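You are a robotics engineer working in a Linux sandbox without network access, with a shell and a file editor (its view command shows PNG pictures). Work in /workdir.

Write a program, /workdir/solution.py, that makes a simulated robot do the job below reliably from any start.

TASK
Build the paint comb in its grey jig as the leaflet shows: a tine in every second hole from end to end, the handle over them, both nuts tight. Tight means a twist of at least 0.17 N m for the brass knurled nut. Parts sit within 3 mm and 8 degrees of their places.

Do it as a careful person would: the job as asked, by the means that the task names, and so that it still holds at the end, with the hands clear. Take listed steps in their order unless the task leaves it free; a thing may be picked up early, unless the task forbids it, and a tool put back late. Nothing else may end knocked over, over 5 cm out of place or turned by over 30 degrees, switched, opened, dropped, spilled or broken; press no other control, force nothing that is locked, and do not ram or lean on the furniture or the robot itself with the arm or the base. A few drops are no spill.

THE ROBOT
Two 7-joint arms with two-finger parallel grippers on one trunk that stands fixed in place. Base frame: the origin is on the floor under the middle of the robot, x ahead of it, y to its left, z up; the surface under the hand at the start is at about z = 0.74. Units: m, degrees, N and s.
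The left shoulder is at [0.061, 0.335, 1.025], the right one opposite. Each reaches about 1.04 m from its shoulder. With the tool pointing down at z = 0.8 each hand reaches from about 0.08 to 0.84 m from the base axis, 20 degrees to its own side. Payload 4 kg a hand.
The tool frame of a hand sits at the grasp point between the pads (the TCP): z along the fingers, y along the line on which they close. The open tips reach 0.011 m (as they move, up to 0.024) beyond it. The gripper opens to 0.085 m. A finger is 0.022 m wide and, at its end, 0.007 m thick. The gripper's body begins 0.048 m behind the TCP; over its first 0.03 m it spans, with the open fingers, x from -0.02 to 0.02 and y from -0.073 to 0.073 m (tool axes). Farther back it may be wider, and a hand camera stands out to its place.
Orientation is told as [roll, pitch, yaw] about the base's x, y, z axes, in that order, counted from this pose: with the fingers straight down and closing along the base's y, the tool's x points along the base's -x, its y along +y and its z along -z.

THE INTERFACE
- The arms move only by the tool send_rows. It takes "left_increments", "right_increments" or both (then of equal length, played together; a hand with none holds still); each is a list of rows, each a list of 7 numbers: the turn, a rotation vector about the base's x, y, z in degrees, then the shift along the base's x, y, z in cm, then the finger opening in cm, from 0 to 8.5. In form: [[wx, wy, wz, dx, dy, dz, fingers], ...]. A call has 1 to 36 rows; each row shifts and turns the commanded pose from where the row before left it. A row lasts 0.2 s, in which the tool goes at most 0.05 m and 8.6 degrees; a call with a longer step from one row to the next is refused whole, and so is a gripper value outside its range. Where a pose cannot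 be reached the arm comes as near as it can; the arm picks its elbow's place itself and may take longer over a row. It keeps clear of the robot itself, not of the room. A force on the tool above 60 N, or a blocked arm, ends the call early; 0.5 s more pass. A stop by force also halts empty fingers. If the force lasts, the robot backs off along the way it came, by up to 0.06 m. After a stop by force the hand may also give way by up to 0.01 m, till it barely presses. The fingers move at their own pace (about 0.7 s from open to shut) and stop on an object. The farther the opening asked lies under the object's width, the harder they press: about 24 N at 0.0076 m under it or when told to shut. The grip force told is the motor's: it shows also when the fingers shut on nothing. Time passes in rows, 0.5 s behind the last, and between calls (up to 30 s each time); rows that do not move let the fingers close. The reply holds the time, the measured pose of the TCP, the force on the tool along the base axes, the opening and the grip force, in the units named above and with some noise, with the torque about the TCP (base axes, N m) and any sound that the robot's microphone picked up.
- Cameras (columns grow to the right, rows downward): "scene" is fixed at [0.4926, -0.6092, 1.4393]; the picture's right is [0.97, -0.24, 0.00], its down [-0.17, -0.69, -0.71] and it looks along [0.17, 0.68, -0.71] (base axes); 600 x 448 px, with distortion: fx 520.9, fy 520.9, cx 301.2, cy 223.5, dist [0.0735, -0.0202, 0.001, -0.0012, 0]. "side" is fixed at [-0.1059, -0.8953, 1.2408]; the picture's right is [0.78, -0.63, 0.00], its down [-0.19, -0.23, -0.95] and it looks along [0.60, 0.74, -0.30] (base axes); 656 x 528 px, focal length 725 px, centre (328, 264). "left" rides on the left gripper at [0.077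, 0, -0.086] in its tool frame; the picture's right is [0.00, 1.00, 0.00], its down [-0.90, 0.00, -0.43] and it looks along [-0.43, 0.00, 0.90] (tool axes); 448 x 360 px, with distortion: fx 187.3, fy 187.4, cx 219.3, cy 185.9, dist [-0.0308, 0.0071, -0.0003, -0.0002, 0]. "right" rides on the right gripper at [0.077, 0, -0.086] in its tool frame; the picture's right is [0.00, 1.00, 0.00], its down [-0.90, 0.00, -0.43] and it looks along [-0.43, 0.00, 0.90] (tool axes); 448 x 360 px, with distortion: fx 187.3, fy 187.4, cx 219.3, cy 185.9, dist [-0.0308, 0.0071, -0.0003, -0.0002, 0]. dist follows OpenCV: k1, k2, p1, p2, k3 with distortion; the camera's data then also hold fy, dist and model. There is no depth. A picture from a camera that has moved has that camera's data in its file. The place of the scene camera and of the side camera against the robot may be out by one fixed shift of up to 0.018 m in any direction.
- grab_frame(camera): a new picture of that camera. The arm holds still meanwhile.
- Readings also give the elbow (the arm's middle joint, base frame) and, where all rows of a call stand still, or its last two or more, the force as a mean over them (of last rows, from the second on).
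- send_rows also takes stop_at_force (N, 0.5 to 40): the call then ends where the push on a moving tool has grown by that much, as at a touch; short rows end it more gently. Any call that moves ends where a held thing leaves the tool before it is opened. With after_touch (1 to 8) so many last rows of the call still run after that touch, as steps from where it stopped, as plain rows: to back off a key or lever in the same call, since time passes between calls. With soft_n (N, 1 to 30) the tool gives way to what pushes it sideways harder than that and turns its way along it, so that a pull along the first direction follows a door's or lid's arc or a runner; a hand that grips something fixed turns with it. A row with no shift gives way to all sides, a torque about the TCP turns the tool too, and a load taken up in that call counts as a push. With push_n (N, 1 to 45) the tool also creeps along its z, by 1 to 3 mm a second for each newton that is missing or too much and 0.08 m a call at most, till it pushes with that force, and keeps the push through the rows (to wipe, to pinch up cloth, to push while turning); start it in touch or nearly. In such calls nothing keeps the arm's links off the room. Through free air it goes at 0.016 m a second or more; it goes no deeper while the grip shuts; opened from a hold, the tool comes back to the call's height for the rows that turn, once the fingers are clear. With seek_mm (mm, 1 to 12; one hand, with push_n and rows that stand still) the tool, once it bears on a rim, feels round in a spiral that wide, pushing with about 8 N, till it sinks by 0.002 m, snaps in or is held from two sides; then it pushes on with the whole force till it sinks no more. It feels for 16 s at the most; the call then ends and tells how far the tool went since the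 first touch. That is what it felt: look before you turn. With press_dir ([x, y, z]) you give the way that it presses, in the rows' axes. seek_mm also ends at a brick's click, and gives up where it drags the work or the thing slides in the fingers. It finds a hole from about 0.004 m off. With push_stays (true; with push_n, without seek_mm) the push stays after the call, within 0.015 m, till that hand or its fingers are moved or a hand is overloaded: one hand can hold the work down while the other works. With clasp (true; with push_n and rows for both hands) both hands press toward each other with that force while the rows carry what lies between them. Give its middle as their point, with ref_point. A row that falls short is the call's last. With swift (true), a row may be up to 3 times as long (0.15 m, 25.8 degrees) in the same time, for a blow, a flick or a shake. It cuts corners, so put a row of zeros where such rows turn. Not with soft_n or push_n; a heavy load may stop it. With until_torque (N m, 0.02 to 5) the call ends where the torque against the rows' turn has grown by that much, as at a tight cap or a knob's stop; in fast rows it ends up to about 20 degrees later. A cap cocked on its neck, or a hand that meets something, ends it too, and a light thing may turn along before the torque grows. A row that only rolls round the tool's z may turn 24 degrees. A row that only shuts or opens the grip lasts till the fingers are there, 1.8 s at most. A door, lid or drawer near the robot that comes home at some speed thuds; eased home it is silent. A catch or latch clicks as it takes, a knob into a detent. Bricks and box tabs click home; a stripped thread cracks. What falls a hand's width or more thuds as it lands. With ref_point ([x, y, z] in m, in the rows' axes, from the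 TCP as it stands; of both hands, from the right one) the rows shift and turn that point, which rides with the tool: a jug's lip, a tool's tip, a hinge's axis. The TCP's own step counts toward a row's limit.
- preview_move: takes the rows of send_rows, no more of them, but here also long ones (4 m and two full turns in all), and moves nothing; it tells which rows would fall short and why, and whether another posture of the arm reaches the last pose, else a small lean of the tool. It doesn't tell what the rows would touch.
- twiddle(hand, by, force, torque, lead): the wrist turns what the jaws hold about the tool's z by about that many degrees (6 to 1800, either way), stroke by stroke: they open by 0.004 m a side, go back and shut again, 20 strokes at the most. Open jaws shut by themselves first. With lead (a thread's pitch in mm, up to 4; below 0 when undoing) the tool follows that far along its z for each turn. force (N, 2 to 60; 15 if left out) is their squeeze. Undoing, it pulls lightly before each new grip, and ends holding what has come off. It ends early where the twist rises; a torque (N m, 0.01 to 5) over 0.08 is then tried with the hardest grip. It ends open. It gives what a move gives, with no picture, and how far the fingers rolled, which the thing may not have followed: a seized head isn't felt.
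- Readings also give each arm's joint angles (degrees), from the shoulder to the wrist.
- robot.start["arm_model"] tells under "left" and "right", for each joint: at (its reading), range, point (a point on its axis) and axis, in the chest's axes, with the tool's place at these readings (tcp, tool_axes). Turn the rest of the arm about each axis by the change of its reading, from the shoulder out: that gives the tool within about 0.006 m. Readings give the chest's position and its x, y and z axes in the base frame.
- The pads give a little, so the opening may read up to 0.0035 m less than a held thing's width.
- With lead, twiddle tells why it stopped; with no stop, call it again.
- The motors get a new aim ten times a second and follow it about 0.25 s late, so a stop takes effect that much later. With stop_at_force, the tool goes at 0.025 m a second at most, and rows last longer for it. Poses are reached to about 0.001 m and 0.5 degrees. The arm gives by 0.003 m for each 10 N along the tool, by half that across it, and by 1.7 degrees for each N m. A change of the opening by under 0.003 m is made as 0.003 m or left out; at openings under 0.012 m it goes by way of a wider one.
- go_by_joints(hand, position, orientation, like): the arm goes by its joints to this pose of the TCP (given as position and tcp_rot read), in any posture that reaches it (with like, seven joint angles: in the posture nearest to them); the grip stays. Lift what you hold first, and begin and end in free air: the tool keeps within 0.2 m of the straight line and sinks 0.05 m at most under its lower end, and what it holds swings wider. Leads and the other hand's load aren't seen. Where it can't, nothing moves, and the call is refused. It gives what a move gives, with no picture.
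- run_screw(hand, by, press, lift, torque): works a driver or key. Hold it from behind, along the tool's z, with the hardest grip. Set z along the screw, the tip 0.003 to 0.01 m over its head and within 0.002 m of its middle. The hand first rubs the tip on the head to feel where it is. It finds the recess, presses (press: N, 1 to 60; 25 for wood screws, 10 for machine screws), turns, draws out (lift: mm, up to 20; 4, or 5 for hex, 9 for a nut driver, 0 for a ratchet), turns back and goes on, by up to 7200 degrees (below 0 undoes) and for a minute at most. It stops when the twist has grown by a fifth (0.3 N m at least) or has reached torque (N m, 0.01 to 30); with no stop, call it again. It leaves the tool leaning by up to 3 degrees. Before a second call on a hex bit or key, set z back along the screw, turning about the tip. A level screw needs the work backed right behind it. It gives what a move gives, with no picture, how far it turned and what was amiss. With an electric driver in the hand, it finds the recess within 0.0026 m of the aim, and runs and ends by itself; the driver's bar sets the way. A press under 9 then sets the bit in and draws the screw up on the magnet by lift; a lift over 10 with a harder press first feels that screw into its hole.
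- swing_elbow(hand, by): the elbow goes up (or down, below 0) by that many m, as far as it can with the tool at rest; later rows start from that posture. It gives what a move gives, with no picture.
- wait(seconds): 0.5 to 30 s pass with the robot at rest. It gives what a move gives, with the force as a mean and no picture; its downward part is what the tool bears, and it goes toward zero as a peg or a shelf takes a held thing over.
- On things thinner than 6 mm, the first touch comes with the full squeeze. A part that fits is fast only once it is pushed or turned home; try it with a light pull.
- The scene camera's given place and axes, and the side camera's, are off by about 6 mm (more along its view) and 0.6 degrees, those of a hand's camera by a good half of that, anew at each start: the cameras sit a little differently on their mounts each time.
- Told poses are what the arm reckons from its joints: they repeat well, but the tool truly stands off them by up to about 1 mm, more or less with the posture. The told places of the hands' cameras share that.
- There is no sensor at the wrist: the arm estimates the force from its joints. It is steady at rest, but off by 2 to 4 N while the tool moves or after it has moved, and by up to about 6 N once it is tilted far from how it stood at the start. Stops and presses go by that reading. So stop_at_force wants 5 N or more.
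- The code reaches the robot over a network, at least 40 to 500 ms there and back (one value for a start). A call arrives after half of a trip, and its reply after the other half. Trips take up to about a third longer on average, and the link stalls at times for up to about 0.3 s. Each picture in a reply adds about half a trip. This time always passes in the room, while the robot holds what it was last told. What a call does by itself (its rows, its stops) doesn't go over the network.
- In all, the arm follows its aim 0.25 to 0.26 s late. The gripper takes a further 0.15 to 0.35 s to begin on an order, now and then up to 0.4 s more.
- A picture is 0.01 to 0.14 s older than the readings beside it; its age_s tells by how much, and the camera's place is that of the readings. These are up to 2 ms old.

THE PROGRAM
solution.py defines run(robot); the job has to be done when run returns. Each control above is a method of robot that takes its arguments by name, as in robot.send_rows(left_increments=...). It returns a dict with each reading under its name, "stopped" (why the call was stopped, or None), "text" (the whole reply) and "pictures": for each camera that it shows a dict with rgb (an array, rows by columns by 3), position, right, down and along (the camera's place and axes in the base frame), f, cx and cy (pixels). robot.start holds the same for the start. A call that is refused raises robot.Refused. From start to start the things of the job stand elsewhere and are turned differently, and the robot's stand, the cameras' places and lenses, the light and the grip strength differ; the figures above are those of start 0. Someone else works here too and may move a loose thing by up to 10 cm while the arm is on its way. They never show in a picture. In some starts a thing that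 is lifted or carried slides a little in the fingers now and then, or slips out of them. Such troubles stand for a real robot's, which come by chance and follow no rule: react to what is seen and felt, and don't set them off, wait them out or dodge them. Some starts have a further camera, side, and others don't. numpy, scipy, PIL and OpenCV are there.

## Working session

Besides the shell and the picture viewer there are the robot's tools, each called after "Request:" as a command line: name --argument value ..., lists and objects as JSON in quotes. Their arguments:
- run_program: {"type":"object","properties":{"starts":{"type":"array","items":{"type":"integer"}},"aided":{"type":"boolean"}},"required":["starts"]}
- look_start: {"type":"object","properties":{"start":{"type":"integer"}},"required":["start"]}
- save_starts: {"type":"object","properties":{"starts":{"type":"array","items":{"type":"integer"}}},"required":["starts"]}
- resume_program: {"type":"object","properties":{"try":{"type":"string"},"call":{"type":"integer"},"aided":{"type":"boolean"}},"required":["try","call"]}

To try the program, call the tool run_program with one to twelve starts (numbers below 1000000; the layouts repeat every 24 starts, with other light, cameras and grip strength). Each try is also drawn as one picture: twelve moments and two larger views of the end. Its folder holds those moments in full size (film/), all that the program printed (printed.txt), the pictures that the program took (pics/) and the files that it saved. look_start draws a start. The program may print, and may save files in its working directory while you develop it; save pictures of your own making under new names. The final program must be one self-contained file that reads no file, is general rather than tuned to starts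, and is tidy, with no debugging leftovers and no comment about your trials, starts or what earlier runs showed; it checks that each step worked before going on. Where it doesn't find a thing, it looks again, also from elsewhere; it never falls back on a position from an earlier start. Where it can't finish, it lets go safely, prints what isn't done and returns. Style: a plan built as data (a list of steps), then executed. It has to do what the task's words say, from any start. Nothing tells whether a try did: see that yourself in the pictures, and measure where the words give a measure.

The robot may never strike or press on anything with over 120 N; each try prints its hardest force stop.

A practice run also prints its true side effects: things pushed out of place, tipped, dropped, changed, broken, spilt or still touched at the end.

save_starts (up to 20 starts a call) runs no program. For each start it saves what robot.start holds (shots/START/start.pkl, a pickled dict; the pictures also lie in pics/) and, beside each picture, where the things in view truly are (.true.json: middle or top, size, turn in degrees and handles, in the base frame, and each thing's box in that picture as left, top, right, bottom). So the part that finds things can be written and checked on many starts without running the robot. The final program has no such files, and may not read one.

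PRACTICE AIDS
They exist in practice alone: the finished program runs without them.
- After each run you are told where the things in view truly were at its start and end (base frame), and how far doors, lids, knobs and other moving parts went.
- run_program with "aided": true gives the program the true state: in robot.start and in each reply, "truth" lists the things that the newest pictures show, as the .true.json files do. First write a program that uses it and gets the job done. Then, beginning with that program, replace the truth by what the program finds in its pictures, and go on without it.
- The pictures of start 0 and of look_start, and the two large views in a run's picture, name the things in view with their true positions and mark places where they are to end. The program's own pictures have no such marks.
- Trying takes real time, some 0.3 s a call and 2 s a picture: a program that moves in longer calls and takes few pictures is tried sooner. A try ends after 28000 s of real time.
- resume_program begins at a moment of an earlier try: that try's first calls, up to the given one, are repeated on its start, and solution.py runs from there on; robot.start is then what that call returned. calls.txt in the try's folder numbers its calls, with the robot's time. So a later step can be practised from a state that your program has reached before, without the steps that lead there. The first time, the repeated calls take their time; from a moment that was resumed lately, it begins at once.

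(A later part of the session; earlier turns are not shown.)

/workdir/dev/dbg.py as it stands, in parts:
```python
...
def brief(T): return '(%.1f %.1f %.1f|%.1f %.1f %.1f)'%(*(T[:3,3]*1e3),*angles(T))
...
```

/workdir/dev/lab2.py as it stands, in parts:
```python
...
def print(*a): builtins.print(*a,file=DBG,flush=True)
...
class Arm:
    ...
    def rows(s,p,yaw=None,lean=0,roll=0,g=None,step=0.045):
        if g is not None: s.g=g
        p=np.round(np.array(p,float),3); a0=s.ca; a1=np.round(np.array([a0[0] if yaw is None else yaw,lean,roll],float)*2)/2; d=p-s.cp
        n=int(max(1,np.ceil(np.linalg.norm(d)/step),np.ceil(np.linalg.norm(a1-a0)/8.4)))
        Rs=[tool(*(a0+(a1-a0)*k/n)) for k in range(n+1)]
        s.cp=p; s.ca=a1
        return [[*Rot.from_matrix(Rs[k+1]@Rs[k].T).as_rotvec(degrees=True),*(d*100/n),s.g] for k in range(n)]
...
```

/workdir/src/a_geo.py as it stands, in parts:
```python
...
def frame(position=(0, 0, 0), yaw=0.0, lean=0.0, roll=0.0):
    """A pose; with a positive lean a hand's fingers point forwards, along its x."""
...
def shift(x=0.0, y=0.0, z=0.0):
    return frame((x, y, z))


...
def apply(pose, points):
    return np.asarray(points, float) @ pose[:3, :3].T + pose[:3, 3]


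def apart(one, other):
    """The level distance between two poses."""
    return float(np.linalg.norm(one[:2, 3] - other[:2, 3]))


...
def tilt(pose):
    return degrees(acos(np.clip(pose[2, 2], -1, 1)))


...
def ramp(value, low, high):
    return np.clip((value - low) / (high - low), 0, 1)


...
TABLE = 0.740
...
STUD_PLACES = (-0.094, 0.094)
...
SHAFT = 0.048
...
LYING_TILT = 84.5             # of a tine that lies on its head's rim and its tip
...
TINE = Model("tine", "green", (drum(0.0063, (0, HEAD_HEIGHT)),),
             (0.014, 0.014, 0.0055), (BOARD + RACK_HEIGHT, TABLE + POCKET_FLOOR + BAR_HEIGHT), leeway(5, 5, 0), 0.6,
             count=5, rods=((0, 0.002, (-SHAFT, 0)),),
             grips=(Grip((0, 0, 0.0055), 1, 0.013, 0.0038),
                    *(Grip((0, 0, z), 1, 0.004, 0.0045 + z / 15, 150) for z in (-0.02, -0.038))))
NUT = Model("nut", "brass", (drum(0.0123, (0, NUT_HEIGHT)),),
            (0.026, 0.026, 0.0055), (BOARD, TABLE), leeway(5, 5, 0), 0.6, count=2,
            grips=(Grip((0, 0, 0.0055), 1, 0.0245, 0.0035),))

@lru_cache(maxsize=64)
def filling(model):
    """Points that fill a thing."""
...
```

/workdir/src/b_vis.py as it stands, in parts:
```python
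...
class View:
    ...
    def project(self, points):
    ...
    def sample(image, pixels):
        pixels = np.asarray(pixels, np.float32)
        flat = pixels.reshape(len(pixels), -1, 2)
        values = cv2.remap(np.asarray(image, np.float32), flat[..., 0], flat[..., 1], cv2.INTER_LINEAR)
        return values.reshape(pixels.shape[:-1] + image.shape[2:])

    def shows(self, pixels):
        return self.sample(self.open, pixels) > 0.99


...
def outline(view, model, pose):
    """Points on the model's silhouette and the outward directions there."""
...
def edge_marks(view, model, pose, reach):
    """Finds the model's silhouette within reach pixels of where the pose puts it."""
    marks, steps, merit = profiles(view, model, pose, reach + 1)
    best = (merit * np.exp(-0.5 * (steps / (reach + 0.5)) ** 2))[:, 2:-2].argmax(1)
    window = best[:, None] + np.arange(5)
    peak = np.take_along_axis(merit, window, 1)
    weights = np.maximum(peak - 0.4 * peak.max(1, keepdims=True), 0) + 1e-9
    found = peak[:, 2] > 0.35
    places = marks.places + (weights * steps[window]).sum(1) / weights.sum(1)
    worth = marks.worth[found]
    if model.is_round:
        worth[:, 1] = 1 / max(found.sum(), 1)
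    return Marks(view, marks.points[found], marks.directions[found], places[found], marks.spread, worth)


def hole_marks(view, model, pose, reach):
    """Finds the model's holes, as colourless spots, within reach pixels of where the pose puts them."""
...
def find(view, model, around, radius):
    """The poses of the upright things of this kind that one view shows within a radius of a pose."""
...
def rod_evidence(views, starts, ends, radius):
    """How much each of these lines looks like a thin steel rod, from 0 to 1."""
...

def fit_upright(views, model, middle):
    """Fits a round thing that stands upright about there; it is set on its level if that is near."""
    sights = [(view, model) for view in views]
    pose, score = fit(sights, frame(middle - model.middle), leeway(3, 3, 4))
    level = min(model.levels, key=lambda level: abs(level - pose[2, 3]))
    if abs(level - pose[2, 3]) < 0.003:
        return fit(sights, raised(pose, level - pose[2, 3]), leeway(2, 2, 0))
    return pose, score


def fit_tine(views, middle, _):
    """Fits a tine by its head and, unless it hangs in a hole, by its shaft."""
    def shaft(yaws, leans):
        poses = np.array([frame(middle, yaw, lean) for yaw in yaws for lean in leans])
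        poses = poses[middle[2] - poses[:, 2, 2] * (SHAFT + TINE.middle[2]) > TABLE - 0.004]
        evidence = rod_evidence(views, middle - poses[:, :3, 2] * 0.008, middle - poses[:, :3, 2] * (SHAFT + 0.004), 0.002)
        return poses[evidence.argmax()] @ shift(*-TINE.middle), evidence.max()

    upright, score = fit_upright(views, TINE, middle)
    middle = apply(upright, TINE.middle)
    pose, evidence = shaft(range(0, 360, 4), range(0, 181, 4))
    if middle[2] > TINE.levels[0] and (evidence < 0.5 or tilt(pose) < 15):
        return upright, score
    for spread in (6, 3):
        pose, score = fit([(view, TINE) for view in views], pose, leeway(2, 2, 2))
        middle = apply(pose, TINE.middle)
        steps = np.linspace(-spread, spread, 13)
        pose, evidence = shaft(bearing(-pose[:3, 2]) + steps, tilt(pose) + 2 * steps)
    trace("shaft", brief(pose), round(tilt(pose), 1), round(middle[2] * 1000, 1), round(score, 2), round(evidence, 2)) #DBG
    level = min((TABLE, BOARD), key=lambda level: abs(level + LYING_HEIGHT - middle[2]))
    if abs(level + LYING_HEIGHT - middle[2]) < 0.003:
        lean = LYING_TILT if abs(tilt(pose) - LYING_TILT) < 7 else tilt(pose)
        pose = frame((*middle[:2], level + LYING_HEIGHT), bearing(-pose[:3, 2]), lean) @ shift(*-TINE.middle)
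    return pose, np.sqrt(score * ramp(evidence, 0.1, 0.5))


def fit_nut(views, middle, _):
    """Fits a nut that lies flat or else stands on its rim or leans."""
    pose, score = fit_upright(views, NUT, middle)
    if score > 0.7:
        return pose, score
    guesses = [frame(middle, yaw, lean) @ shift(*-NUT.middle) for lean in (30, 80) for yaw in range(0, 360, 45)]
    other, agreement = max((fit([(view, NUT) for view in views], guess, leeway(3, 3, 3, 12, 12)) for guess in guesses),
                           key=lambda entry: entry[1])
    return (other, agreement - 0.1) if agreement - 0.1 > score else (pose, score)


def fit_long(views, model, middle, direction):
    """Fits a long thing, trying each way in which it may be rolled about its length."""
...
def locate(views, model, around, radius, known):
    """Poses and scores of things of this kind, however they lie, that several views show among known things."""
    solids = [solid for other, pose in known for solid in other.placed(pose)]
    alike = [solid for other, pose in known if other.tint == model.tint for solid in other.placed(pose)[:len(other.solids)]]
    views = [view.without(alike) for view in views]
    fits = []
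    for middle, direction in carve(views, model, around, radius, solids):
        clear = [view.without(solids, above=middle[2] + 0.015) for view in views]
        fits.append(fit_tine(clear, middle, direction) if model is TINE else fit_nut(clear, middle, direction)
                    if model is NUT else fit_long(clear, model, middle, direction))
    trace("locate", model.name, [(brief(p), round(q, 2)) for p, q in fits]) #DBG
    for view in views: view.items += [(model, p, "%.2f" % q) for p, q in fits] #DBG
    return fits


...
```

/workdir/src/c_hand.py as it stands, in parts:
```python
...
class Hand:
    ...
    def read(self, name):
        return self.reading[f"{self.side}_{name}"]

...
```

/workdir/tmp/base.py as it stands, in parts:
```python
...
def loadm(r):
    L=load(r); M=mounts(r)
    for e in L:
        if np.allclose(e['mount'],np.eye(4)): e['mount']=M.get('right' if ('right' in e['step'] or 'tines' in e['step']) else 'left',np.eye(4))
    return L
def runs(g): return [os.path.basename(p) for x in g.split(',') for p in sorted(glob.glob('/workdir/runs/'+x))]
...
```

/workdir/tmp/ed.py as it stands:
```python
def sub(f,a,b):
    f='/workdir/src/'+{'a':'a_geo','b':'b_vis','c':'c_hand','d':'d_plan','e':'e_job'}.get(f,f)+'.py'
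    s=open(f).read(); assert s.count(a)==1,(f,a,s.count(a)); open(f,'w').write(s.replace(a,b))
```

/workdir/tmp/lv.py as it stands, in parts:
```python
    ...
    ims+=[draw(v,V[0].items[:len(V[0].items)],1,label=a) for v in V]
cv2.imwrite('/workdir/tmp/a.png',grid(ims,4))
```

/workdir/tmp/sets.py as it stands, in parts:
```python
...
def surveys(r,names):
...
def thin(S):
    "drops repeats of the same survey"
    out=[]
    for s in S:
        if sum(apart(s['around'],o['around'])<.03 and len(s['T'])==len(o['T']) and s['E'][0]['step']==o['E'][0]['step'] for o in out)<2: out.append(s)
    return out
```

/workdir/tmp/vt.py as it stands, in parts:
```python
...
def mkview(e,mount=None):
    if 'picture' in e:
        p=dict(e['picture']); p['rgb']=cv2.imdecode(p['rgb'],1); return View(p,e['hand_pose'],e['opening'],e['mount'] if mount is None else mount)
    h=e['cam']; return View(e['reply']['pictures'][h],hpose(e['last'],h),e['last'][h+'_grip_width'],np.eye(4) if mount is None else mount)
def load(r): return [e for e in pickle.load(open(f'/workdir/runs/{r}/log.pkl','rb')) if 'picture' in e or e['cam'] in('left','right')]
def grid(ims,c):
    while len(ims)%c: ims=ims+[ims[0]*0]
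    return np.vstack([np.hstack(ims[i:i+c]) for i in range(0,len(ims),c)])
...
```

```bash
cd /workdir; for f in tmp/ed.py tmp/base.py tmp/sets.py tmp/cv.py tmp/cv2.py tmp/mock.py tmp/p2.py tmp/s.sh tmp/t.sh; do echo "=== $f"; cat $f; done; ls runs | tail -30
```

```text
=== tmp/ed.py
def sub(f,a,b):
    f='/workdir/src/'+{'a':'a_geo','b':'b_vis','c':'c_hand','d':'d_plan','e':'e_job'}.get(f,f)+'.py'
    s=open(f).read(); assert s.count(a)==1,(f,a,s.count(a)); open(f,'w').write(s.replace(a,b))
=== tmp/base.py
exec(open('/workdir/tmp/vt.py').read())
import os,re; from multiprocessing import Pool
cv2.setNumThreads(1)
NAME={'jig':'grey comb jig','bar':'drilled comb bar','handle':'teal comb handle','tine':'green-headed tine','nut':'brass knurled nut'}
def tpose(m,t): return frame((*t['centre'][:2],t['foot_top_z'][0]+(SHAFT if m is TINE else 0)),t['yaw'])
def mounts(r):
    M={}
    for sd,v in re.findall(r' mount (\w+) \((.*?)\)',open(f'/workdir/runs/{r}/debug.txt').read()):
        v=[float(x) for x in v.replace('|',' ').split()]; M[sd]=frame(np.array(v[:3])/1e3,*v[3:])
    return M
def loadm(r):
    L=load(r); M=mounts(r)
    for e in L:
        if np.allclose(e['mount'],np.eye(4)): e['mount']=M.get('right' if ('right' in e['step'] or 'tines' in e['step']) else 'left',np.eye(4))
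    return L
def runs(g): return [os.path.basename(p) for x in g.split(',') for p in sorted(glob.glob('/workdir/runs/'+x))]
def truth_at(E,n): 
    T={}
    for e in E:
        for t in e['truth'] or []:
            if t['name']==NAME[n]: T[tuple(np.round(np.array(t['centre'])/.008))]=t
    return list(T.values())
def centre(m,p): return apply(p,(0,0,{'tine':-.0185,'nut':.0055,'bar':.0235,'handle':.0222}[m.name]))
=== tmp/sets.py
# survey sets from logs, with the known things rebuilt from the truth
exec(open('/workdir/tmp/base.py').read())
def latest(L,i,n):
    for e in L[i::-1]:
        T=[t for t in e['truth'] or [] if t['name']==NAME[n]]
        if T: return T
    return []
def surveys(r,names):
    L=loadm(r); last=None; out=[]
    for l in open(f'/workdir/runs/{r}/debug.txt'):
        m=re.search(r'   view (\d+)',l)
        if m: last=int(m.group(1))
        m=re.search(r' locate (\w+)',l)
        if m and m.group(1) in names:
            E=L[last-3:last+1]; model=MODELS[m.group(1)]; known=[]
            for n,mm in(('jig',JIG),('bar',BAR),('handle',HANDLE)):
                for t in latest(L,last,n)[:1]:
                    if t['tilt']<4 and mm is not model: known.append((mm,tpose(mm,t)))
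            T=truth_at(E,model.name)
            hole=re.search(r'hole (\d)',E[0]['step']); J=latest(L,last,'jig')
            if model is TINE and hole and J:
                W=aligned(frame((*J[0]['centre'][:2],.792),J[0]['yaw']),frame(yaw=bearing(np.array(J[0]['centre'])-(.061,.335,1))))
                known+=[(TINE,W@shift(*BAR.holes[k-1])) for k in range(1,int(hole.group(1)),2)]
            if model is NUT and 'second' in E[0]['step'] and J:
                W=aligned(frame((*J[0]['centre'][:2],.792),J[0]['yaw']),frame(yaw=bearing(np.array(J[0]['centre'])-(.061,.335,1))))
                known.append((NUT,W@nut_seat(-.094,.006)))
            around=frame(np.mean([e['hand_pose'][:3,3] for e in E],0))
            out.append(dict(r=r,i=last-3,t=round(E[0]['t']),E=E,model=model.name,known=[(k.name,p) for k,p in known],around=around,T=T))
    return out
def thin(S):
    "drops repeats of the same survey"
    out=[]
    for s in S:
        if sum(apart(s['around'],o['around'])<.03 and len(s['T'])==len(o['T']) and s['E'][0]['step']==o['E'][0]['step'] for o in out)<2: out.append(s)
    return out
=== tmp/cv.py
import sys; A=sys.argv[:]
exec(open('/workdir/tmp/sets.py').read())
def coverage(views,model,pose):
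    I,O=[],[]
    for view in views:
        points,directions=outline(view,model,pose); pixels=view.project(apply(pose,points)); c=view.project(apply(pose,model.middle))
        inner=np.vstack([c+(pixels-c)*k for k in(.35,.55,.75)]); outer=c+(pixels-c)*1.3+1.5*directions
        I+=list(view.sample(view.tints[model.tint],inner)[view.shows(inner)]); O+=list(view.sample(view.tints[model.tint],outer)[view.shows(outer)])
    return (np.mean(I) if I else 0),(np.mean(O) if O else 0),len(I)
def one(s):
    V=[mkview(e) for e in s['E']]; m=MODELS[s['model']]; known=[(MODELS[k],p) for k,p in s['known']]; rows=[]
    solids=[x for o,p in known for x in o.placed(p)]; alike=[x for o,p in known if o.tint==m.tint for x in o.placed(p)[:1]]
    fits=locate(V,m,s['around'],.22,known); hit=set()
    for p,q in fits:
        d=[np.linalg.norm(centre(m,p)-t['centre']) for t in s['T']] or [1]; k=int(np.argmin(d)); ok=d[k]<.012
        if ok: hit.add(k)
        C=[v.without(alike).without(solids,above=apply(p,m.middle)[2]+.015) for v in V]
        rows.append((s['r'],s['i'],m.name,ok,q,*coverage(C,m,p),apart(p,s['around']),brief(p),s['T'][k]['tilt'] if ok else -1,tilt(p),d[k]))
    for k,t in enumerate(s['T']):
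        c=frame(t['centre'])
        if k not in hit and apart(c,s['around'])<.13 and all(apart(c,p)>.006 or o is not m for o,p in known): rows.append((s['r'],s['i'],m.name,None,0,0,0,0,apart(c,s['around']),str(t['centre']),t['tilt'],0,0))
    return rows
S=[s for r in runs(A[1]) for s in thin(surveys(r,A[2].split(',')))]; print(len(S))
R=sum(Pool(2).map(one,S),[]); pickle.dump(R,open('/workdir/tmp/cv.pkl','wb'))
=== tmp/cv2.py
import pickle,numpy as np
R=pickle.load(open('/workdir/tmp/cv.pkl','rb'))
f=lambda r:f"{r[0][2:].replace('_start','/')} v{r[1]} q{r[4]:.2f} in{r[5]:.2f} out{r[6]:.2f} n{r[7]} d{r[8]:.2f} {r[9][:r[9].find('|')]} tilt{r[10]}/{r[11]:.0f}"
for m in('tine','nut'):
    T=[r for r in R if r[2]==m and r[3]]; F=[r for r in R if r[2]==m and r[3]==False]; M=[r for r in R if r[2]==m and r[3] is None]
    print(m,len(T),len(F),len(M)); 
    for n,X in(('true',T),('false',F)): print(n,'q',np.percentile([r[4] for r in X],[0,2,10,50,90,98,100]).round(2),'cov',np.percentile([r[5]-r[6] for r in X],[0,2,10,50,90,98,100]).round(2))
    print('weak true'); [print(' ',f(r)) for r in sorted([r for r in T if r[8]<.14],key=lambda r:r[4]+r[5]-r[6])[:7]]
    print('strong false'); [print(' ',f(r)) for r in sorted(F,key=lambda r:-(r[4]+r[5]-r[6]))[:9]]
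    print('missed'); [print(' ',f(r)) for r in M[:12]]
=== tmp/mock.py
import sys; sys.path.insert(0,'/workdir/tmp')
exec(open('/workdir/tmp/base.py').read())
from truth import layout
class Mock:
    class Refused(Exception): pass
    def __init__(s,n): s.start=pickle.load(open(f'/workdir/shots/{n}/start.pkl','rb')); s.previews=0
    def preview_move(s,**k): s.previews+=1; return {'text':'every row is in reach'}
def mkjob(n):
    o=layout(n); job=Job(Mock(n)); job.use=lambda h:h
    j=o['jig'][0]; job.work=frame((*j['centre'][:2],TABLE+POCKET_FLOOR),j['yaw'])
    job.work=aligned(job.work,frame(yaw=bearing(job.work[:3,3]-job.hands['left'].shoulder)))
    for k,m in(('bar',BAR),('handle',HANDLE),('tine',TINE),('nut',NUT)): job.loose[m]=[tpose(m,t) for t in o.get(k,[])]
    b=o['bar'][0]
    if b['tilt']==90: job.loose[BAR]=[frame((*b['centre'][:2],b['centre'][2]),b['yaw'],0,90)@shift(z=-.0235)]
    H=np.array([p[:3,3] for p in job.loose[TINE]]); job.loose[RACK]=[frame((*H.mean(0)[:2],BOARD),bearing(np.linalg.svd(H-H.mean(0))[2][0]))]
    job.hand=job.hands['left']; return job
def desc(job,m,thing,seat):
    t0=time.time(); job.robot.previews=0; h=job.plan(m,thing,seat); s=seat
    if h is None: h=job.plan(m,thing,None); s=None
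    if h is None: return 'NONE',None
    job.hand=h.hand; held=in_hand(m,thing,h.pose); c,e=job.ending(h.hand,m,held,h.grip.width,s,job.points([thing])); E=e@inverse(held)
    f=lambda P:'%d/%d/%d'%(h.hand.twist(P),*np.round(angles(P)[1:]))
    return f"{h.hand.side[0]}{'' if h.grip is m.grips[0] else np.round(h.grip.centre,3)} {f(h.pose)}>{f(E)}"+(f" REST{brief(e)}" if s is None else '')+(f" {time.time()-t0:.1f}s" if time.time()-t0>1.5 else '')+(f" p{job.robot.previews}" if job.robot.previews else ''),(e if s is None else None)
=== tmp/p2.py
exec(open('/workdir/tmp/mock.py').read())
def lying(x,y,z,yaw,lean=LYING_TILT): return frame((x,y,z+LYING_HEIGHT),yaw,lean)@shift(*-TINE.middle)
def one(k):
    rg=np.random.default_rng(k); n=k%24; job=mkjob(n); job.loose[BAR]=[]; job.fitted=[(BAR,shift())]; h=rg.integers(0,5)
    job.fitted+=[(TINE,shift(*BAR.holes[2*i])) for i in range(h)]; seat=shift(*BAR.holes[2*h])
    while True:
        p=rg.uniform(-1,1,2)*((.08,.03) if k%2 else (.2,.15)); onp=abs(p[0])<.135 and abs(p[1])<.05
        w=apply(job.work,(*p,0)); T=lying(w[0],w[1],.75 if onp else TABLE,rg.uniform(0,360))
        P=job.points(); P=P[P[:,2]>.7505]
        if cKDTree(P).query(apply(T,filling(TINE)))[0].min()>.005 and w[0]<.82: break
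    job.loose[TINE]=[T]; o=inverse(job.work)@T
    d,rest=desc(job,TINE,T,seat); s=f'{k} L{n} ({w[0]:.2f},{w[1]:.2f}) head>{bearing(T[:2,2]):.0f} | w({p[0]*1e3:.0f},{p[1]*1e3:.0f}) {bearing(o[:2,2]):.0f} | {d}'
    if rest is not None:
        job.loose[TINE]=[rest]; s+=' || '+desc(job,TINE,rest,seat)[0]
    return s
for o in Pool(2).map(one,range(int(sys.argv[1]),int(sys.argv[2]))): print(o)
=== tmp/s.sh
#!/bin/bash
# s.sh run [pattern] : short story of a run
grep -hE "${2:-STEP|SETBACK|DROP|TRUE|plan |sunk|rest |Traceback|Error|screw|push}" /workdir/runs/$1/debug.txt | grep -v '^ *[0-9.]* #[0-9]*    [lr] ' | sed -E 's/-0\.0\b/0/g; s/\.0\b//g; s/\.[0-9]\b//g; s/ +/ /g; s/#[0-9]+ //; s/SETBACK .*(jig|hole [0-9]|tines|its stud|nut) (the|no) /!! \2 /; s/, \(0, 0, 0[.0-9]*\)//; s/slipped out of the fingers/slipped/' | grep -v 'slipped$' | cut -c1-${3:-150}
=== tmp/t.sh
#!/bin/bash
# t.sh run t0 t1 [exclude] [width]: compact trace
awk -v a=$2 -v b=$3 '$1>=a && $1<=b' /workdir/runs/$1/debug.txt | grep -vE "${4:-   view |preview|shaft|locate}" | sed -E 's/-0\.0\b/0/g; s/\.0\b//g; s/ Tz [-0-9.]+//; s/ j7 [-0-9.]+//; s/ +/ /g; s/\["?stopped in row [0-9]+ \([a-z]+ hand\): the force on the tool ch.*/STOP/; s/(F \[[-0-9]+)\.[0-9]+, ([-0-9]+)\.[0-9]+, ([-0-9]+)\.[0-9]+/\1 \2 \3/' | cut -c1-${5:-150}
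018_start10
018_start12
018_start13
018_start15
018_start2
018_start3
018_start5
018_start6
018_start7
018_start9
019_start1
019_start3
020_start1
020_start12
020_start14
020_start15
020_start18
020_start2
020_start30
020_start7
020_start8
020_start9
021_start0
021_start4
022_start12
022_start18
022_start2
022_start21
022_start5
022_start9
```

```bash
cd /workdir; cat tmp/vt.py | head -40; python tmp/cv2.py; python - <<'E'
import pickle,numpy as np
R=pickle.load(open('/workdir/tmp/cv.pkl','rb'))
print(sorted({r[0] for r in R}))
for m in('tine','nut'):
    T=[r for r in R if r[2]==m and r[3]]
    print(m,'n true',np.percentile([r[7] for r in T],[0,2,10,50,90]))
E
```

```text
import sys,glob,pickle,time
exec(''.join(open(f).read() for f in sorted(glob.glob('/workdir/src/[a-z]_*.py'))))
def trace(*a): pass
def brief(T): return '(%.1f %.1f %.1f|%.1f %.1f %.1f)'%(*(T[:3,3]*1e3),*angles(T))
def remember_view(*a): return []
MODELS={m.name:m for m in list(globals().values()) if isinstance(m,Model)}
np.set_printoptions(precision=2,suppress=True,linewidth=190)
def hpose(st,h): r=st[h+'_tcp_rot']; return frame(st[h+'_position'],r[2],-r[1],r[0])
def mkview(e,mount=None):
    if 'picture' in e:
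        p=dict(e['picture']); p['rgb']=cv2.imdecode(p['rgb'],1); return View(p,e['hand_pose'],e['opening'],e['mount'] if mount is None else mount)
    h=e['cam']; return View(e['reply']['pictures'][h],hpose(e['last'],h),e['last'][h+'_grip_width'],np.eye(4) if mount is None else mount)
def load(r): return [e for e in pickle.load(open(f'/workdir/runs/{r}/log.pkl','rb')) if 'picture' in e or e['cam'] in('left','right')]
def grid(ims,c):
    while len(ims)%c: ims=ims+[ims[0]*0]
    return np.vstack([np.hstack(ims[i:i+c]) for i in range(0,len(ims),c)])
def draw(v,items=(),s=1,mask=False,label=''):
    im=cv2.resize(np.clip(v.rgb[:,:,::-1],0,255).astype(np.uint8),None,fx=s,fy=s,interpolation=cv2.INTER_CUBIC).copy()
    if mask:
        o=cv2.resize(v.open,None,fx=s,fy=s,interpolation=cv2.INTER_NEAREST); im[cv2.morphologyEx(o,cv2.MORPH_GRADIENT,np.ones((2,2)))>0]=(255,0,255)
    for m,T,*t in items:
        m=MODELS.get(m,m); P,_=outline(v,m,T)
        for q in (v.project(apply(T,np.vstack([P,np.reshape(m.holes,(-1,3))])))+.5)*s-.5: cv2.circle(im,tuple(np.round(q).astype(int).tolist()),0,(0,0,255),-1)
        if t: cv2.putText(im,t[0],tuple((v.project(T[:3,3])*s+6).astype(int).tolist()),0,.4,(255,0,0),1)
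    cv2.putText(im,label,(4,16),0,.55,(0,0,255),1)
    return im
def truths(e,n): return [t for t in e['reply'].get('truth',[]) if t['name'].endswith(n)]
tine 182 190 5
true q [0.06 0.26 0.49 0.94 1.   1.   1.  ] cov [0.24 0.54 0.91 0.98 1.   1.   1.  ]
false q [0.   0.   0.   0.22 0.51 0.75 0.93] cov [-0.02  0.    0.03  0.19  0.41  0.9   0.99]
weak true
  2/18 v21 q0.19 in0.34 out0.05 n210 d0.10 (572.4 -164.1 760.9 tilt0/157
  2/18 v21 q0.27 in0.28 out0.04 n251 d0.10 (767.4 -198.5 766.9 tilt0/154
  2/18 v21 q0.32 in0.31 out0.05 n234 d0.10 (770.4 -199.8 764.5 tilt0/154
  2/21 v185 q0.06 in0.89 out0.00 n2 d0.14 (631.4 151.6 808.0 tilt0/0
  2/2 v76 q0.71 in0.63 out0.12 n330 d0.02 (675.8 217.3 837.9 tilt24/25
  2/21 v109 q0.45 in0.84 out0.00 n144 d0.10 (628.9 116.9 808.0 tilt0/0
  2/21 v101 q0.46 in0.85 out0.00 n144 d0.10 (628.8 117.1 808.0 tilt0/0
strong false
  2/5 v42 q0.93 in0.99 out0.00 n259 d0.08 (605.1 14.9 753.0 tilt-1/94
  2/2 v35 q0.74 in0.94 out0.00 n216 d0.18 (556.1 73.1 750.7 tilt-1/135
  2/5 v96 q0.66 in0.87 out0.00 n70 d0.28 (839.9 322.3 748.7 tilt-1/110
  2/2 v76 q0.67 in0.80 out0.00 n60 d0.20 (668.9 2.0 867.6 tilt-1/67
  2/21 v189 q0.50 in0.92 out0.01 n294 d0.02 (727.6 183.9 750.6 tilt-1/133
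  2/21 v193 q0.51 in0.91 out0.01 n294 d0.09 (724.9 185.3 750.1 tilt-1/127
  2/21 v181 q0.47 in0.93 out0.00 n294 d0.02 (726.9 184.0 750.8 tilt-1/137
  2/2 v21 q0.56 in0.86 out0.03 n228 d0.12 (640.1 94.0 757.2 tilt-1/105
  2/2 v92 q0.48 in0.90 out0.00 n27 d0.22 (591.2 -108.4 813.0 tilt-1/0
missed
  2/2 v21 q0.00 in0.00 out0.00 n0 d0.12 [0.622, 0.093, 0.751 tilt71/0
  2/21 v181 q0.00 in0.00 out0.00 n0 d0.04 [0.743, 0.193, 0.745 tilt84/0
  2/21 v189 q0.00 in0.00 out0.00 n0 d0.04 [0.743, 0.193, 0.745 tilt84/0
  2/21 v193 q0.00 in0.00 out0.00 n0 d0.09 [0.743, 0.193, 0.745 tilt84/0
  2/5 v42 q0.00 in0.00 out0.00 n0 d0.10 [0.602, -0.013, 0.753 tilt94/0
nut 45 58 0
true q [0.32 0.46 0.62 0.94 1.   1.   1.  ] cov [0.61 0.63 0.88 0.98 0.99 1.   1.  ]
false q [0.   0.   0.08 0.22 0.37 0.87 1.  ] cov [-0.23 -0.11  0.06  0.21  0.43  0.89  0.99]
weak true
  2/18 v141 q0.32 in0.69 out0.08 n312 d0.13 (680.9 141.1 825.1 tilt170/0
  2/9 v136 q0.59 in0.65 out0.00 n256 d0.09 (635.1 -49.3 749.0 tilt180/0
  2/18 v100 q0.67 in0.63 out0.00 n288 d0.01 (716.0 -217.5 749.0 tilt0/0
  2/18 v141 q0.48 in0.90 out0.00 n280 d0.12 (678.0 139.8 832.8 tilt170/9
  2/18 v196 q0.51 in0.91 out0.00 n268 d0.12 (678.3 139.9 833.1 tilt170/8
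  2/18 v137 q0.54 in0.93 out0.00 n288 d0.13 (677.5 139.6 833.1 tilt170/13
  2/18 v133 q0.75 in0.88 out0.00 n336 d0.00 (677.8 140.5 832.9 tilt170/0
strong false
  2/18 v230 q1.00 in0.99 out0.00 n288 d0.00 (401.0 119.2 740.0 tilt-1/0
  2/18 v230 q0.93 in0.96 out0.00 n249 d0.10 (398.8 20.5 740.0 tilt-1/0
  2/18 v107 q0.38 in0.61 out0.16 n208 d0.21 (882.2 208.5 806.8 tilt-1/90
  2/18 v133 q0.30 in0.55 out0.13 n197 d0.22 (884.0 210.0 802.2 tilt-1/79
  2/18 v107 q0.32 in0.64 out0.24 n105 d0.23 (899.9 176.9 807.6 tilt-1/0
  2/9 v170 q0.24 in0.64 out0.17 n264 d0.16 (816.5 116.9 865.8 tilt-1/73
  2/18 v133 q0.40 in0.49 out0.19 n225 d0.21 (879.4 203.7 796.8 tilt-1/83
  2/9 v170 q0.34 in0.43 out0.09 n305 d0.21 (875.2 40.0 786.0 tilt-1/92
  1/0 v1 q0.36 in0.57 out0.27 n131 d0.19 (763.3 -71.7 858.4 tilt-1/26
missed
['021_start0', '021_start4', '022_start12', '022_start18', '022_start2', '022_start21', '022_start5', '022_start9']
tine n true [  2.    12.82 159.3  276.   312.  ]
nut n true [168.  185.6 251.2 288.  326.4]
```

```bash
cd /workdir; cp -r src tmp/src_before_ctx; python - <<'E'
exec(open('tmp/ed.py').read())
sub('b','''def fit_upright(views, model, middle):''','''def coverage(views, model, pose):
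    """How well a round thing's colour fills its silhouettes and ends there, from 0 to 1."""
    inside, outside = [], []
    for view in views:
        points, directions = outline(view, model, pose)
        centre = view.project(apply(pose, model.middle))
        spokes = view.project(apply(pose, points)) - centre
        for values, pixels in ((inside, centre + np.multiply.outer((0.35, 0.55, 0.75), spokes)),
                               (outside, centre + 1.3 * spokes + 1.5 * directions)):
            values += list(view.sample(view.tints[model.tint], pixels)[view.shows(pixels)])
    return sum(inside) / (len(inside) + 40) - sum(outside) / (len(outside) + 13)


def fit_upright(views, model, middle):''')
sub('b','''        evidence = rod_evidence(views, middle - poses[:, :3, 2] * 0.008, middle - poses[:, :3, 2] * (SHAFT + 0.004), 0.002)
        return poses[evidence.argmax()] @ shift(*-TINE.middle), evidence.max()
''','''        evidence = rod_evidence(views, middle - poses[:, :3, 2] * 0.008, middle - poses[:, :3, 2] * (SHAFT + 0.004), 0.002)
        best = (evidence * (1 - 0.5 * ramp(-poses[:, 2, 2], 0, 0.4))).argmax()   # a tip seldom points up
        return poses[best] @ shift(*-TINE.middle), evidence[best]
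''')
sub('b','''        lean = LYING_TILT if abs(tilt(pose) - LYING_TILT) < 7 else tilt(pose)
''','''        lean = LYING_TILT if abs(tilt(pose) - LYING_TILT) < (20 if on_clear_table(pose) else 7) else tilt(pose)
''')
sub('b','''def fit_tine(views, middle, _):''','''def fit_tine(views, middle):''')
sub('b','''def fit_nut(views, middle, _):''','''def fit_nut(views, middle):''')
sub('b','''        fits.append(fit_tine(clear, middle, direction) if model is TINE else fit_nut(clear, middle, direction)
                    if model is NUT else fit_long(clear, model, middle, direction))
''','''        if model.is_round:
            pose, score = (fit_tine if model is TINE else fit_nut)(clear, middle)
            fits.append((pose, 0.5 * score + 0.65 * coverage(clear, model, pose)))
        else:
            fits.append(fit_long(clear, model, middle, direction))
''')
sub('a','''@lru_cache(maxsize=64)
def filling(model):''','''def on_clear_table(pose):
    """Whether a thing lies on the strip of bare table in front of the robot."""
    return pose[0, 3] < 0.425 and pose[2, 3] < TABLE + 0.015


@lru_cache(maxsize=64)
def filling(model):''')
E
cat > tmp/cv.py <<'E'
import sys; A=sys.argv[:]
exec(open('/workdir/tmp/sets.py').read())
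def one(s):
    V=[mkview(e) for e in s['E']]; m=MODELS[s['model']]; known=[(MODELS[k],p) for k,p in s['known']]; rows=[]
    fits=locate(V,m,s['around'],.22,known); hit=set()
    for p,q in fits:
        d=[np.linalg.norm(centre(m,p)-t['centre']) for t in s['T']] or [1]; k=int(np.argmin(d)); ok=d[k]<.012
        if ok: hit.add(k)
        rows.append((s['r'],s['i'],m.name,ok,q,0,0,0,apart(p,s['around']),brief(p),s['T'][k]['tilt'] if ok else -1,tilt(p),d[k]))
    for k,t in enumerate(s['T']):
        c=frame(t['centre'])
        if k not in hit and apart(c,s['around'])<.13 and all(apart(c,p)>.006 or o is not m for o,p in known): rows.append((s['r'],s['i'],m.name,None,0,0,0,0,apart(c,s['around']),str(t['centre']),t['tilt'],0,0))
    return rows
S=[s for r in runs(A[1]) for s in thin(surveys(r,A[2].split(',')))]; print(len(S))
R=sum(Pool(2).map(one,S),[]); pickle.dump(R,open('/workdir/tmp/cv.pkl','wb'))
E
cat > tmp/cv2.py <<'E'
import pickle,numpy as np
R=pickle.load(open('/workdir/tmp/cv.pkl','rb'))
f=lambda r:f"{r[0][1:].replace('_start','/')} v{r[1]} q{r[4]:.2f} d{r[8]:.2f} {r[9][:r[9].find('|')]} tilt{r[10]}/{r[11]:.0f} e{r[12]*1e3:.0f}"
for m in('tine','nut'):
    T=[r for r in R if r[2]==m and r[3]]; F=[r for r in R if r[2]==m and r[3]==False]; M=[r for r in R if r[2]==m and r[3] is None]
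    if not T: continue
    print(m,len(T),len(F),len(M)); 
    for n,X in(('true',T),('false',F)): print(n,'q',np.percentile([r[4] for r in X],[0,2,10,50,90,98,100]).round(2))
    print('weak true'); [print(' ',f(r)) for r in sorted([r for r in T if r[8]<.14],key=lambda r:r[4])[:7]]
    print('strong false'); [print(' ',f(r)) for r in sorted(F,key=lambda r:-r[4])[:9]]
    print('missed'); [print(' ',f(r)) for r in M[:12]]
    print('tilt off'); [print(' ',f(r)) for r in T if r[4]>.6 and min(abs(r[10]-r[11]),abs(180-r[10]-r[11]) if m=='nut' else 99)>6]
E
time python tmp/cv.py '021*,022*' tine,nut; python tmp/cv2.py
```

```text
tine 182 190 5
true q [0.06 0.26 0.49 0.94 1.   1.   1.  ]
false q [0.   0.   0.   0.22 0.51 0.75 0.93]
weak true
  22/21 v185 q0.06 d0.14 (631.4 151.6 808.0 tilt0/0 e4
  22/18 v21 q0.19 d0.10 (572.4 -164.1 760.9 tilt0/157 e11
  22/18 v21 q0.27 d0.10 (767.4 -198.5 766.9 tilt0/154 e8
  22/18 v21 q0.32 d0.10 (770.4 -199.8 764.5 tilt0/154 e8
  22/21 v109 q0.45 d0.10 (628.9 116.9 808.0 tilt0/0 e2
  22/21 v177 q0.46 d0.12 (729.3 182.4 746.3 tilt84/84 e3
  22/21 v109 q0.46 d0.02 (728.6 183.6 746.3 tilt84/84 e1
strong false
  22/5 v42 q0.93 d0.08 (605.1 14.9 753.0 tilt-1/94 e34
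  22/9 v55 q0.80 d0.23 (598.9 590.8 751.8 tilt-1/91 e232
  22/9 v55 q0.80 d0.24 (601.7 595.6 746.3 tilt-1/84 e240
  22/9 v59 q0.77 d0.22 (597.5 588.7 756.6 tilt-1/98 e227
  22/2 v35 q0.74 d0.18 (556.1 73.1 750.7 tilt-1/135 e26
  22/5 v100 q0.73 d0.28 (579.4 535.6 756.2 tilt-1/94 e302
  22/2 v76 q0.71 d0.03 (687.4 226.2 867.9 tilt-1/144 e59
  22/2 v76 q0.67 d0.20 (668.9 2.0 867.6 tilt-1/67 e149
  22/5 v96 q0.66 d0.28 (839.9 322.3 748.7 tilt-1/110 e12
missed
  22/2 v21 q0.00 d0.12 [0.622, 0.093, 0.751 tilt71/0 e0
  22/21 v181 q0.00 d0.04 [0.743, 0.193, 0.745 tilt84/0 e0
  22/21 v189 q0.00 d0.04 [0.743, 0.193, 0.745 tilt84/0 e0
  22/21 v193 q0.00 d0.09 [0.743, 0.193, 0.745 tilt84/0 e0
  22/5 v42 q0.00 d0.10 [0.602, -0.013, 0.753 tilt94/0 e0
tilt off
  22/2 v66 q0.77 d0.05 (592.1 202.8 746.3 tilt97/84 e6
  22/2 v86 q0.81 d0.08 (613.8 114.4 750.3 tilt106/129 e9
nut 45 58 0
true q [0.32 0.46 0.62 0.94 1.   1.   1.  ]
false q [0.   0.   0.08 0.22 0.37 0.87 1.  ]
weak true
  22/18 v141 q0.32 d0.13 (680.9 141.1 825.1 tilt170/0 e9
  22/18 v141 q0.48 d0.12 (678.0 139.8 832.8 tilt170/9 e1
  22/18 v196 q0.51 d0.12 (678.3 139.9 833.1 tilt170/8 e1
  22/18 v137 q0.54 d0.13 (677.5 139.6 833.1 tilt170/13 e1
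  22/9 v136 q0.59 d0.09 (635.1 -49.3 749.0 tilt180/0 e1
  22/18 v100 q0.67 d0.01 (716.0 -217.5 749.0 tilt0/0 e1
  22/12 v1 q0.70 d0.05 (583.6 -117.4 749.0 tilt0/0 e1
strong false
  22/18 v230 q1.00 d0.00 (401.0 119.2 740.0 tilt-1/0 e1000
  22/18 v230 q0.93 d0.10 (398.8 20.5 740.0 tilt-1/0 e1000
  22/21 v1 q0.45 d0.22 (829.7 -31.8 797.6 tilt-1/43 e196
  22/18 v133 q0.40 d0.21 (879.4 203.7 796.8 tilt-1/83 e217
  22/18 v107 q0.38 d0.21 (882.2 208.5 806.8 tilt-1/90 e248
  22/12 v1 q0.38 d0.23 (822.9 -64.1 806.5 tilt-1/63 e172
  22/12 v150 q0.37 d0.21 (826.9 13.8 795.9 tilt-1/37 e206
  21/0 v1 q0.36 d0.19 (763.3 -71.7 858.4 tilt-1/26 e221
  22/9 v170 q0.34 d0.21 (875.2 40.0 786.0 tilt-1/92 e183
missed
tilt off
  22/18 v133 q0.75 d0.00 (677.8 140.5 832.9 tilt170/0 e1
tine 182 190 5
true q [0.06 0.26 0.49 0.94 1.   1.   1.  ]
false q [0.   0.   0.   0.22 0.51 0.75 0.93]
weak true
  22/21 v185 q0.06 d0.14 (631.4 151.6 808.0 tilt0/0 e4
  22/18 v21 q0.19 d0.10 (572.4 -164.1 760.9 tilt0/157 e11
  22/18 v21 q0.27 d0.10 (767.4 -198.5 766.9 tilt0/154 e8
  22/18 v21 q0.32 d0.10 (770.4 -199.8 764.5 tilt0/154 e8
  22/21 v109 q0.45 d0.10 (628.9 116.9 808.0 tilt0/0 e2
  22/21 v177 q0.46 d0.12 (729.3 182.4 746.3 tilt84/84 e3
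  22/21 v109 q0.46 d0.02 (728.6 183.6 746.3 tilt84/84 e1
strong false
  22/5 v42 q0.93 d0.08 (605.1 14.9 753.0 tilt-1/94 e34
  22/9 v55 q0.80 d0.23 (598.9 590.8 751.8 tilt-1/91 e232
  22/9 v55 q0.80 d0.24 (601.7 595.6 746.3 tilt-1/84 e240
  22/9 v59 q0.77 d0.22 (597.5 588.7 756.6 tilt-1/98 e227
  22/2 v35 q0.74 d0.18 (556.1 73.1 750.7 tilt-1/135 e26
  22/5 v100 q0.73 d0.28 (579.4 535.6 756.2 tilt-1/94 e302
  22/2 v76 q0.71 d0.03 (687.4 226.2 867.9 tilt-1/144 e59
  22/2 v76 q0.67 d0.20 (668.9 2.0 867.6 tilt-1/67 e149
  22/5 v96 q0.66 d0.28 (839.9 322.3 748.7 tilt-1/110 e12
missed
  22/2 v21 q0.00 d0.12 [0.622, 0.093, 0.751 tilt71/0 e0
  22/21 v181 q0.00 d0.04 [0.743, 0.193, 0.745 tilt84/0 e0
  22/21 v189 q0.00 d0.04 [0.743, 0.193, 0.745 tilt84/0 e0
  22/21 v193 q0.00 d0.09 [0.743, 0.193, 0.745 tilt84/0 e0
  22/5 v42 q0.00 d0.10 [0.602, -0.013, 0.753 tilt94/0 e0
tilt off
  22/2 v66 q0.77 d0.05 (592.1 202.8 746.3 tilt97/84 e6
  22/2 v86 q0.81 d0.08 (613.8 114.4 750.3 tilt106/129 e9
nut 45 58 0
true q [0.32 0.46 0.62 0.94 1.   1.   1.  ]
false q [0.   0.   0.08 0.22 0.37 0.87 1.  ]
weak true
  22/18 v141 q0.32 d0.13 (680.9 141.1 825.1 tilt170/0 e9
  22/18 v141 q0.48 d0.12 (678.0 139.8 832.8 tilt170/9 e1
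  22/18 v196 q0.51 d0.12 (678.3 139.9 833.1 tilt170/8 e1
  22/18 v137 q0.54 d0.13 (677.5 139.6 833.1 tilt170/13 e1
  22/9 v136 q0.59 d0.09 (635.1 -49.3 749.0 tilt180/0 e1
  22/18 v100 q0.67 d0.01 (716.0 -217.5 749.0 tilt0/0 e1
  22/12 v1 q0.70 d0.05 (583.6 -117.4 749.0 tilt0/0 e1
strong false
  22/18 v230 q1.00 d0.00 (401.0 119.2 740.0 tilt-1/0 e1000
  22/18 v230 q0.93 d0.10 (398.8 20.5 740.0 tilt-1/0 e1000
  22/21 v1 q0.45 d0.22 (829.7 -31.8 797.6 tilt-1/43 e196
  22/18 v133 q0.40 d0.21 (879.4 203.7 796.8 tilt-1/83 e217
  22/18 v107 q0.38 d0.21 (882.2 208.5 806.8 tilt-1/90 e248
  22/12 v1 q0.38 d0.23 (822.9 -64.1 806.5 tilt-1/63 e172
  22/12 v150 q0.37 d0.21 (826.9 13.8 795.9 tilt-1/37 e206
  21/0 v1 q0.36 d0.19 (763.3 -71.7 858.4 tilt-1/26 e221
  22/9 v170 q0.34 d0.21 (875.2 40.0 786.0 tilt-1/92 e183
missed
tilt off
  22/18 v133 q0.75 d0.00 (677.8 140.5 832.9 tilt170/0 e1Traceback (most recent call last):
  File "/workdir/tmp/cv.py", line 2, in <module>
    exec(open('/workdir/tmp/sets.py').read())
    ~~~~^^^^^^^^^^^^^^^^^^^^^^^^^^^^^^^^^^^^^
  File "<string>", line 2, in <module>
  File "<string>", line 3, in <module>
AttributeError: module 'cv2' has no attribute 'setNumThreads'

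real	0m0.896s
user	0m0.829s
sys	0m0.141s
```

```bash
cd /workdir; mv tmp/cv2.py tmp/cvr.py; rm -rf tmp/__pycache__/cv2*; time python tmp/cv.py '021*,022*' tine,nut; python tmp/cvr.py
```

```text
136
tine 185 187 2
true q [0.06 0.24 0.72 1.01 1.06 1.07 1.08]
false q [0.   0.02 0.1  0.19 0.37 0.61 1.02]
weak true
  22/21 v185 q0.06 d0.14 (631.4 151.6 808.0 tilt0/0 e4
  22/18 v21 q0.25 d0.10 (572.4 -164.1 760.9 tilt0/157 e11
  22/2 v76 q0.65 d0.02 (675.8 217.3 837.9 tilt24/25 e9
  22/21 v109 q0.65 d0.10 (628.9 116.9 808.0 tilt0/0 e2
  22/21 v101 q0.66 d0.10 (628.8 117.1 808.0 tilt0/0 e2
  22/21 v109 q0.75 d0.02 (728.6 183.6 746.3 tilt84/84 e1
  22/2 v21 q0.76 d0.12 (638.6 95.0 755.3 tilt71/84 e4
strong false
  22/5 v42 q1.02 d0.08 (605.1 14.9 753.0 tilt-1/94 e34
  22/5 v46 q0.96 d0.00 (604.2 15.0 752.3 tilt-1/94 e34
  22/2 v76 q0.65 d0.20 (668.9 2.0 867.6 tilt-1/67 e149
  22/2 v104 q0.64 d0.21 (733.5 -135.6 799.2 tilt-1/47 e19
  22/2 v31 q0.60 d0.24 (593.7 -103.4 820.7 tilt-1/75 e46
  22/2 v86 q0.59 d0.21 (624.6 -76.3 834.2 tilt-1/0 e80
  22/9 v1 q0.56 d0.15 (793.4 -2.8 781.7 tilt-1/47 e31
  22/2 v39 q0.51 d0.22 (578.2 -141.5 790.4 tilt-1/69 e27
  22/9 v55 q0.48 d0.24 (601.7 595.6 746.3 tilt-1/84 e240
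missed
  22/5 v42 q0.00 d0.10 [0.602, -0.013, 0.753 tilt94/0 e0
  22/5 v46 q0.00 d0.03 [0.602, -0.013, 0.753 tilt94/0 e0
tilt off
  22/2 v21 q0.76 d0.12 (638.6 95.0 755.3 tilt71/84 e4
  22/2 v66 q0.88 d0.05 (592.1 202.8 746.3 tilt97/84 e6
  22/2 v86 q0.89 d0.08 (615.6 115.9 746.3 tilt106/84 e10
nut 45 58 0
true q [0.49 0.64 0.78 1.01 1.07 1.07 1.08]
false q [-0.1  -0.05  0.07  0.23  0.36  0.92  1.06]
weak true
  22/18 v141 q0.49 d0.13 (680.9 141.1 825.1 tilt170/0 e9
  22/9 v136 q0.66 d0.09 (635.1 -49.3 749.0 tilt180/0 e1
  22/18 v100 q0.70 d0.01 (716.0 -217.5 749.0 tilt0/0 e1
  22/18 v141 q0.75 d0.12 (678.0 139.8 832.8 tilt170/9 e1
  22/18 v196 q0.77 d0.12 (678.3 139.9 833.1 tilt170/8 e1
  22/18 v137 q0.80 d0.13 (677.5 139.6 833.1 tilt170/13 e1
  22/18 v133 q0.89 d0.00 (677.8 140.5 832.9 tilt170/0 e1
strong false
  22/18 v230 q1.06 d0.00 (401.0 119.2 740.0 tilt-1/0 e1000
  22/18 v230 q1.00 d0.10 (398.8 20.5 740.0 tilt-1/0 e1000
  22/18 v107 q0.43 d0.21 (882.2 208.5 806.8 tilt-1/90 e248
  22/9 v170 q0.39 d0.16 (816.5 116.9 865.8 tilt-1/73 e184
  22/18 v133 q0.38 d0.22 (884.0 210.0 802.2 tilt-1/79 e215
  22/18 v133 q0.37 d0.21 (879.4 203.7 796.8 tilt-1/83 e217
  22/9 v170 q0.36 d0.21 (875.2 40.0 786.0 tilt-1/92 e183
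  22/12 v1 q0.35 d0.23 (822.9 -64.1 806.5 tilt-1/63 e172
  22/18 v107 q0.34 d0.23 (899.9 176.9 807.6 tilt-1/0 e275
missed
tilt off
  22/18 v133 q0.89 d0.00 (677.8 140.5 832.9 tilt170/0 e1
real	2m1.837s
user	3m42.134s
sys	0m10.454s
```

```bash
cd /workdir; cat > tmp/st.py <<'E'
exec(open('/workdir/tmp/base.py').read())
ims=[]
for r in runs('021*,022_start9,022_start12,022_start18'):
    L=loadm(r); n=0
    for i,e in enumerate(L):
        its=[it for it in e['items'] if it[0]=='handle' and len(it)>2 and '/' in it[2]]
        if its and ('nut' in e['step']) and n<4:
            H=its[-1][1]; v=mkview(e)
            for x in STUD_PLACES:
                c=apply(H,(x,0,.025)); d=np.linalg.norm(c-v.camera[:3,3]); px=v.project(c)
                if d<.2 and 30<px[0]<418 and 30<px[1]<330 and 'set' in e['step']:
                    p=dict(e['picture']); im=cv2.imdecode(p['rgb'],1)[:,:,::-1]; a,b=px.round().astype(int)
                    im=cv2.resize(im[b-25:b+25,a-25:a+25],None,fx=4,fy=4,interpolation=cv2.INTER_CUBIC).copy(); cv2.putText(im,f'{r[1:3]}/{r[9:]} v{i}',(2,12),0,.45,(0,0,255),1); ims.append(im); n+=1
cv2.imwrite('/workdir/tmp/a.png',grid(ims[:24],6)); print(len(ims))
E
python tmp/st.py
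```

```text
19
```

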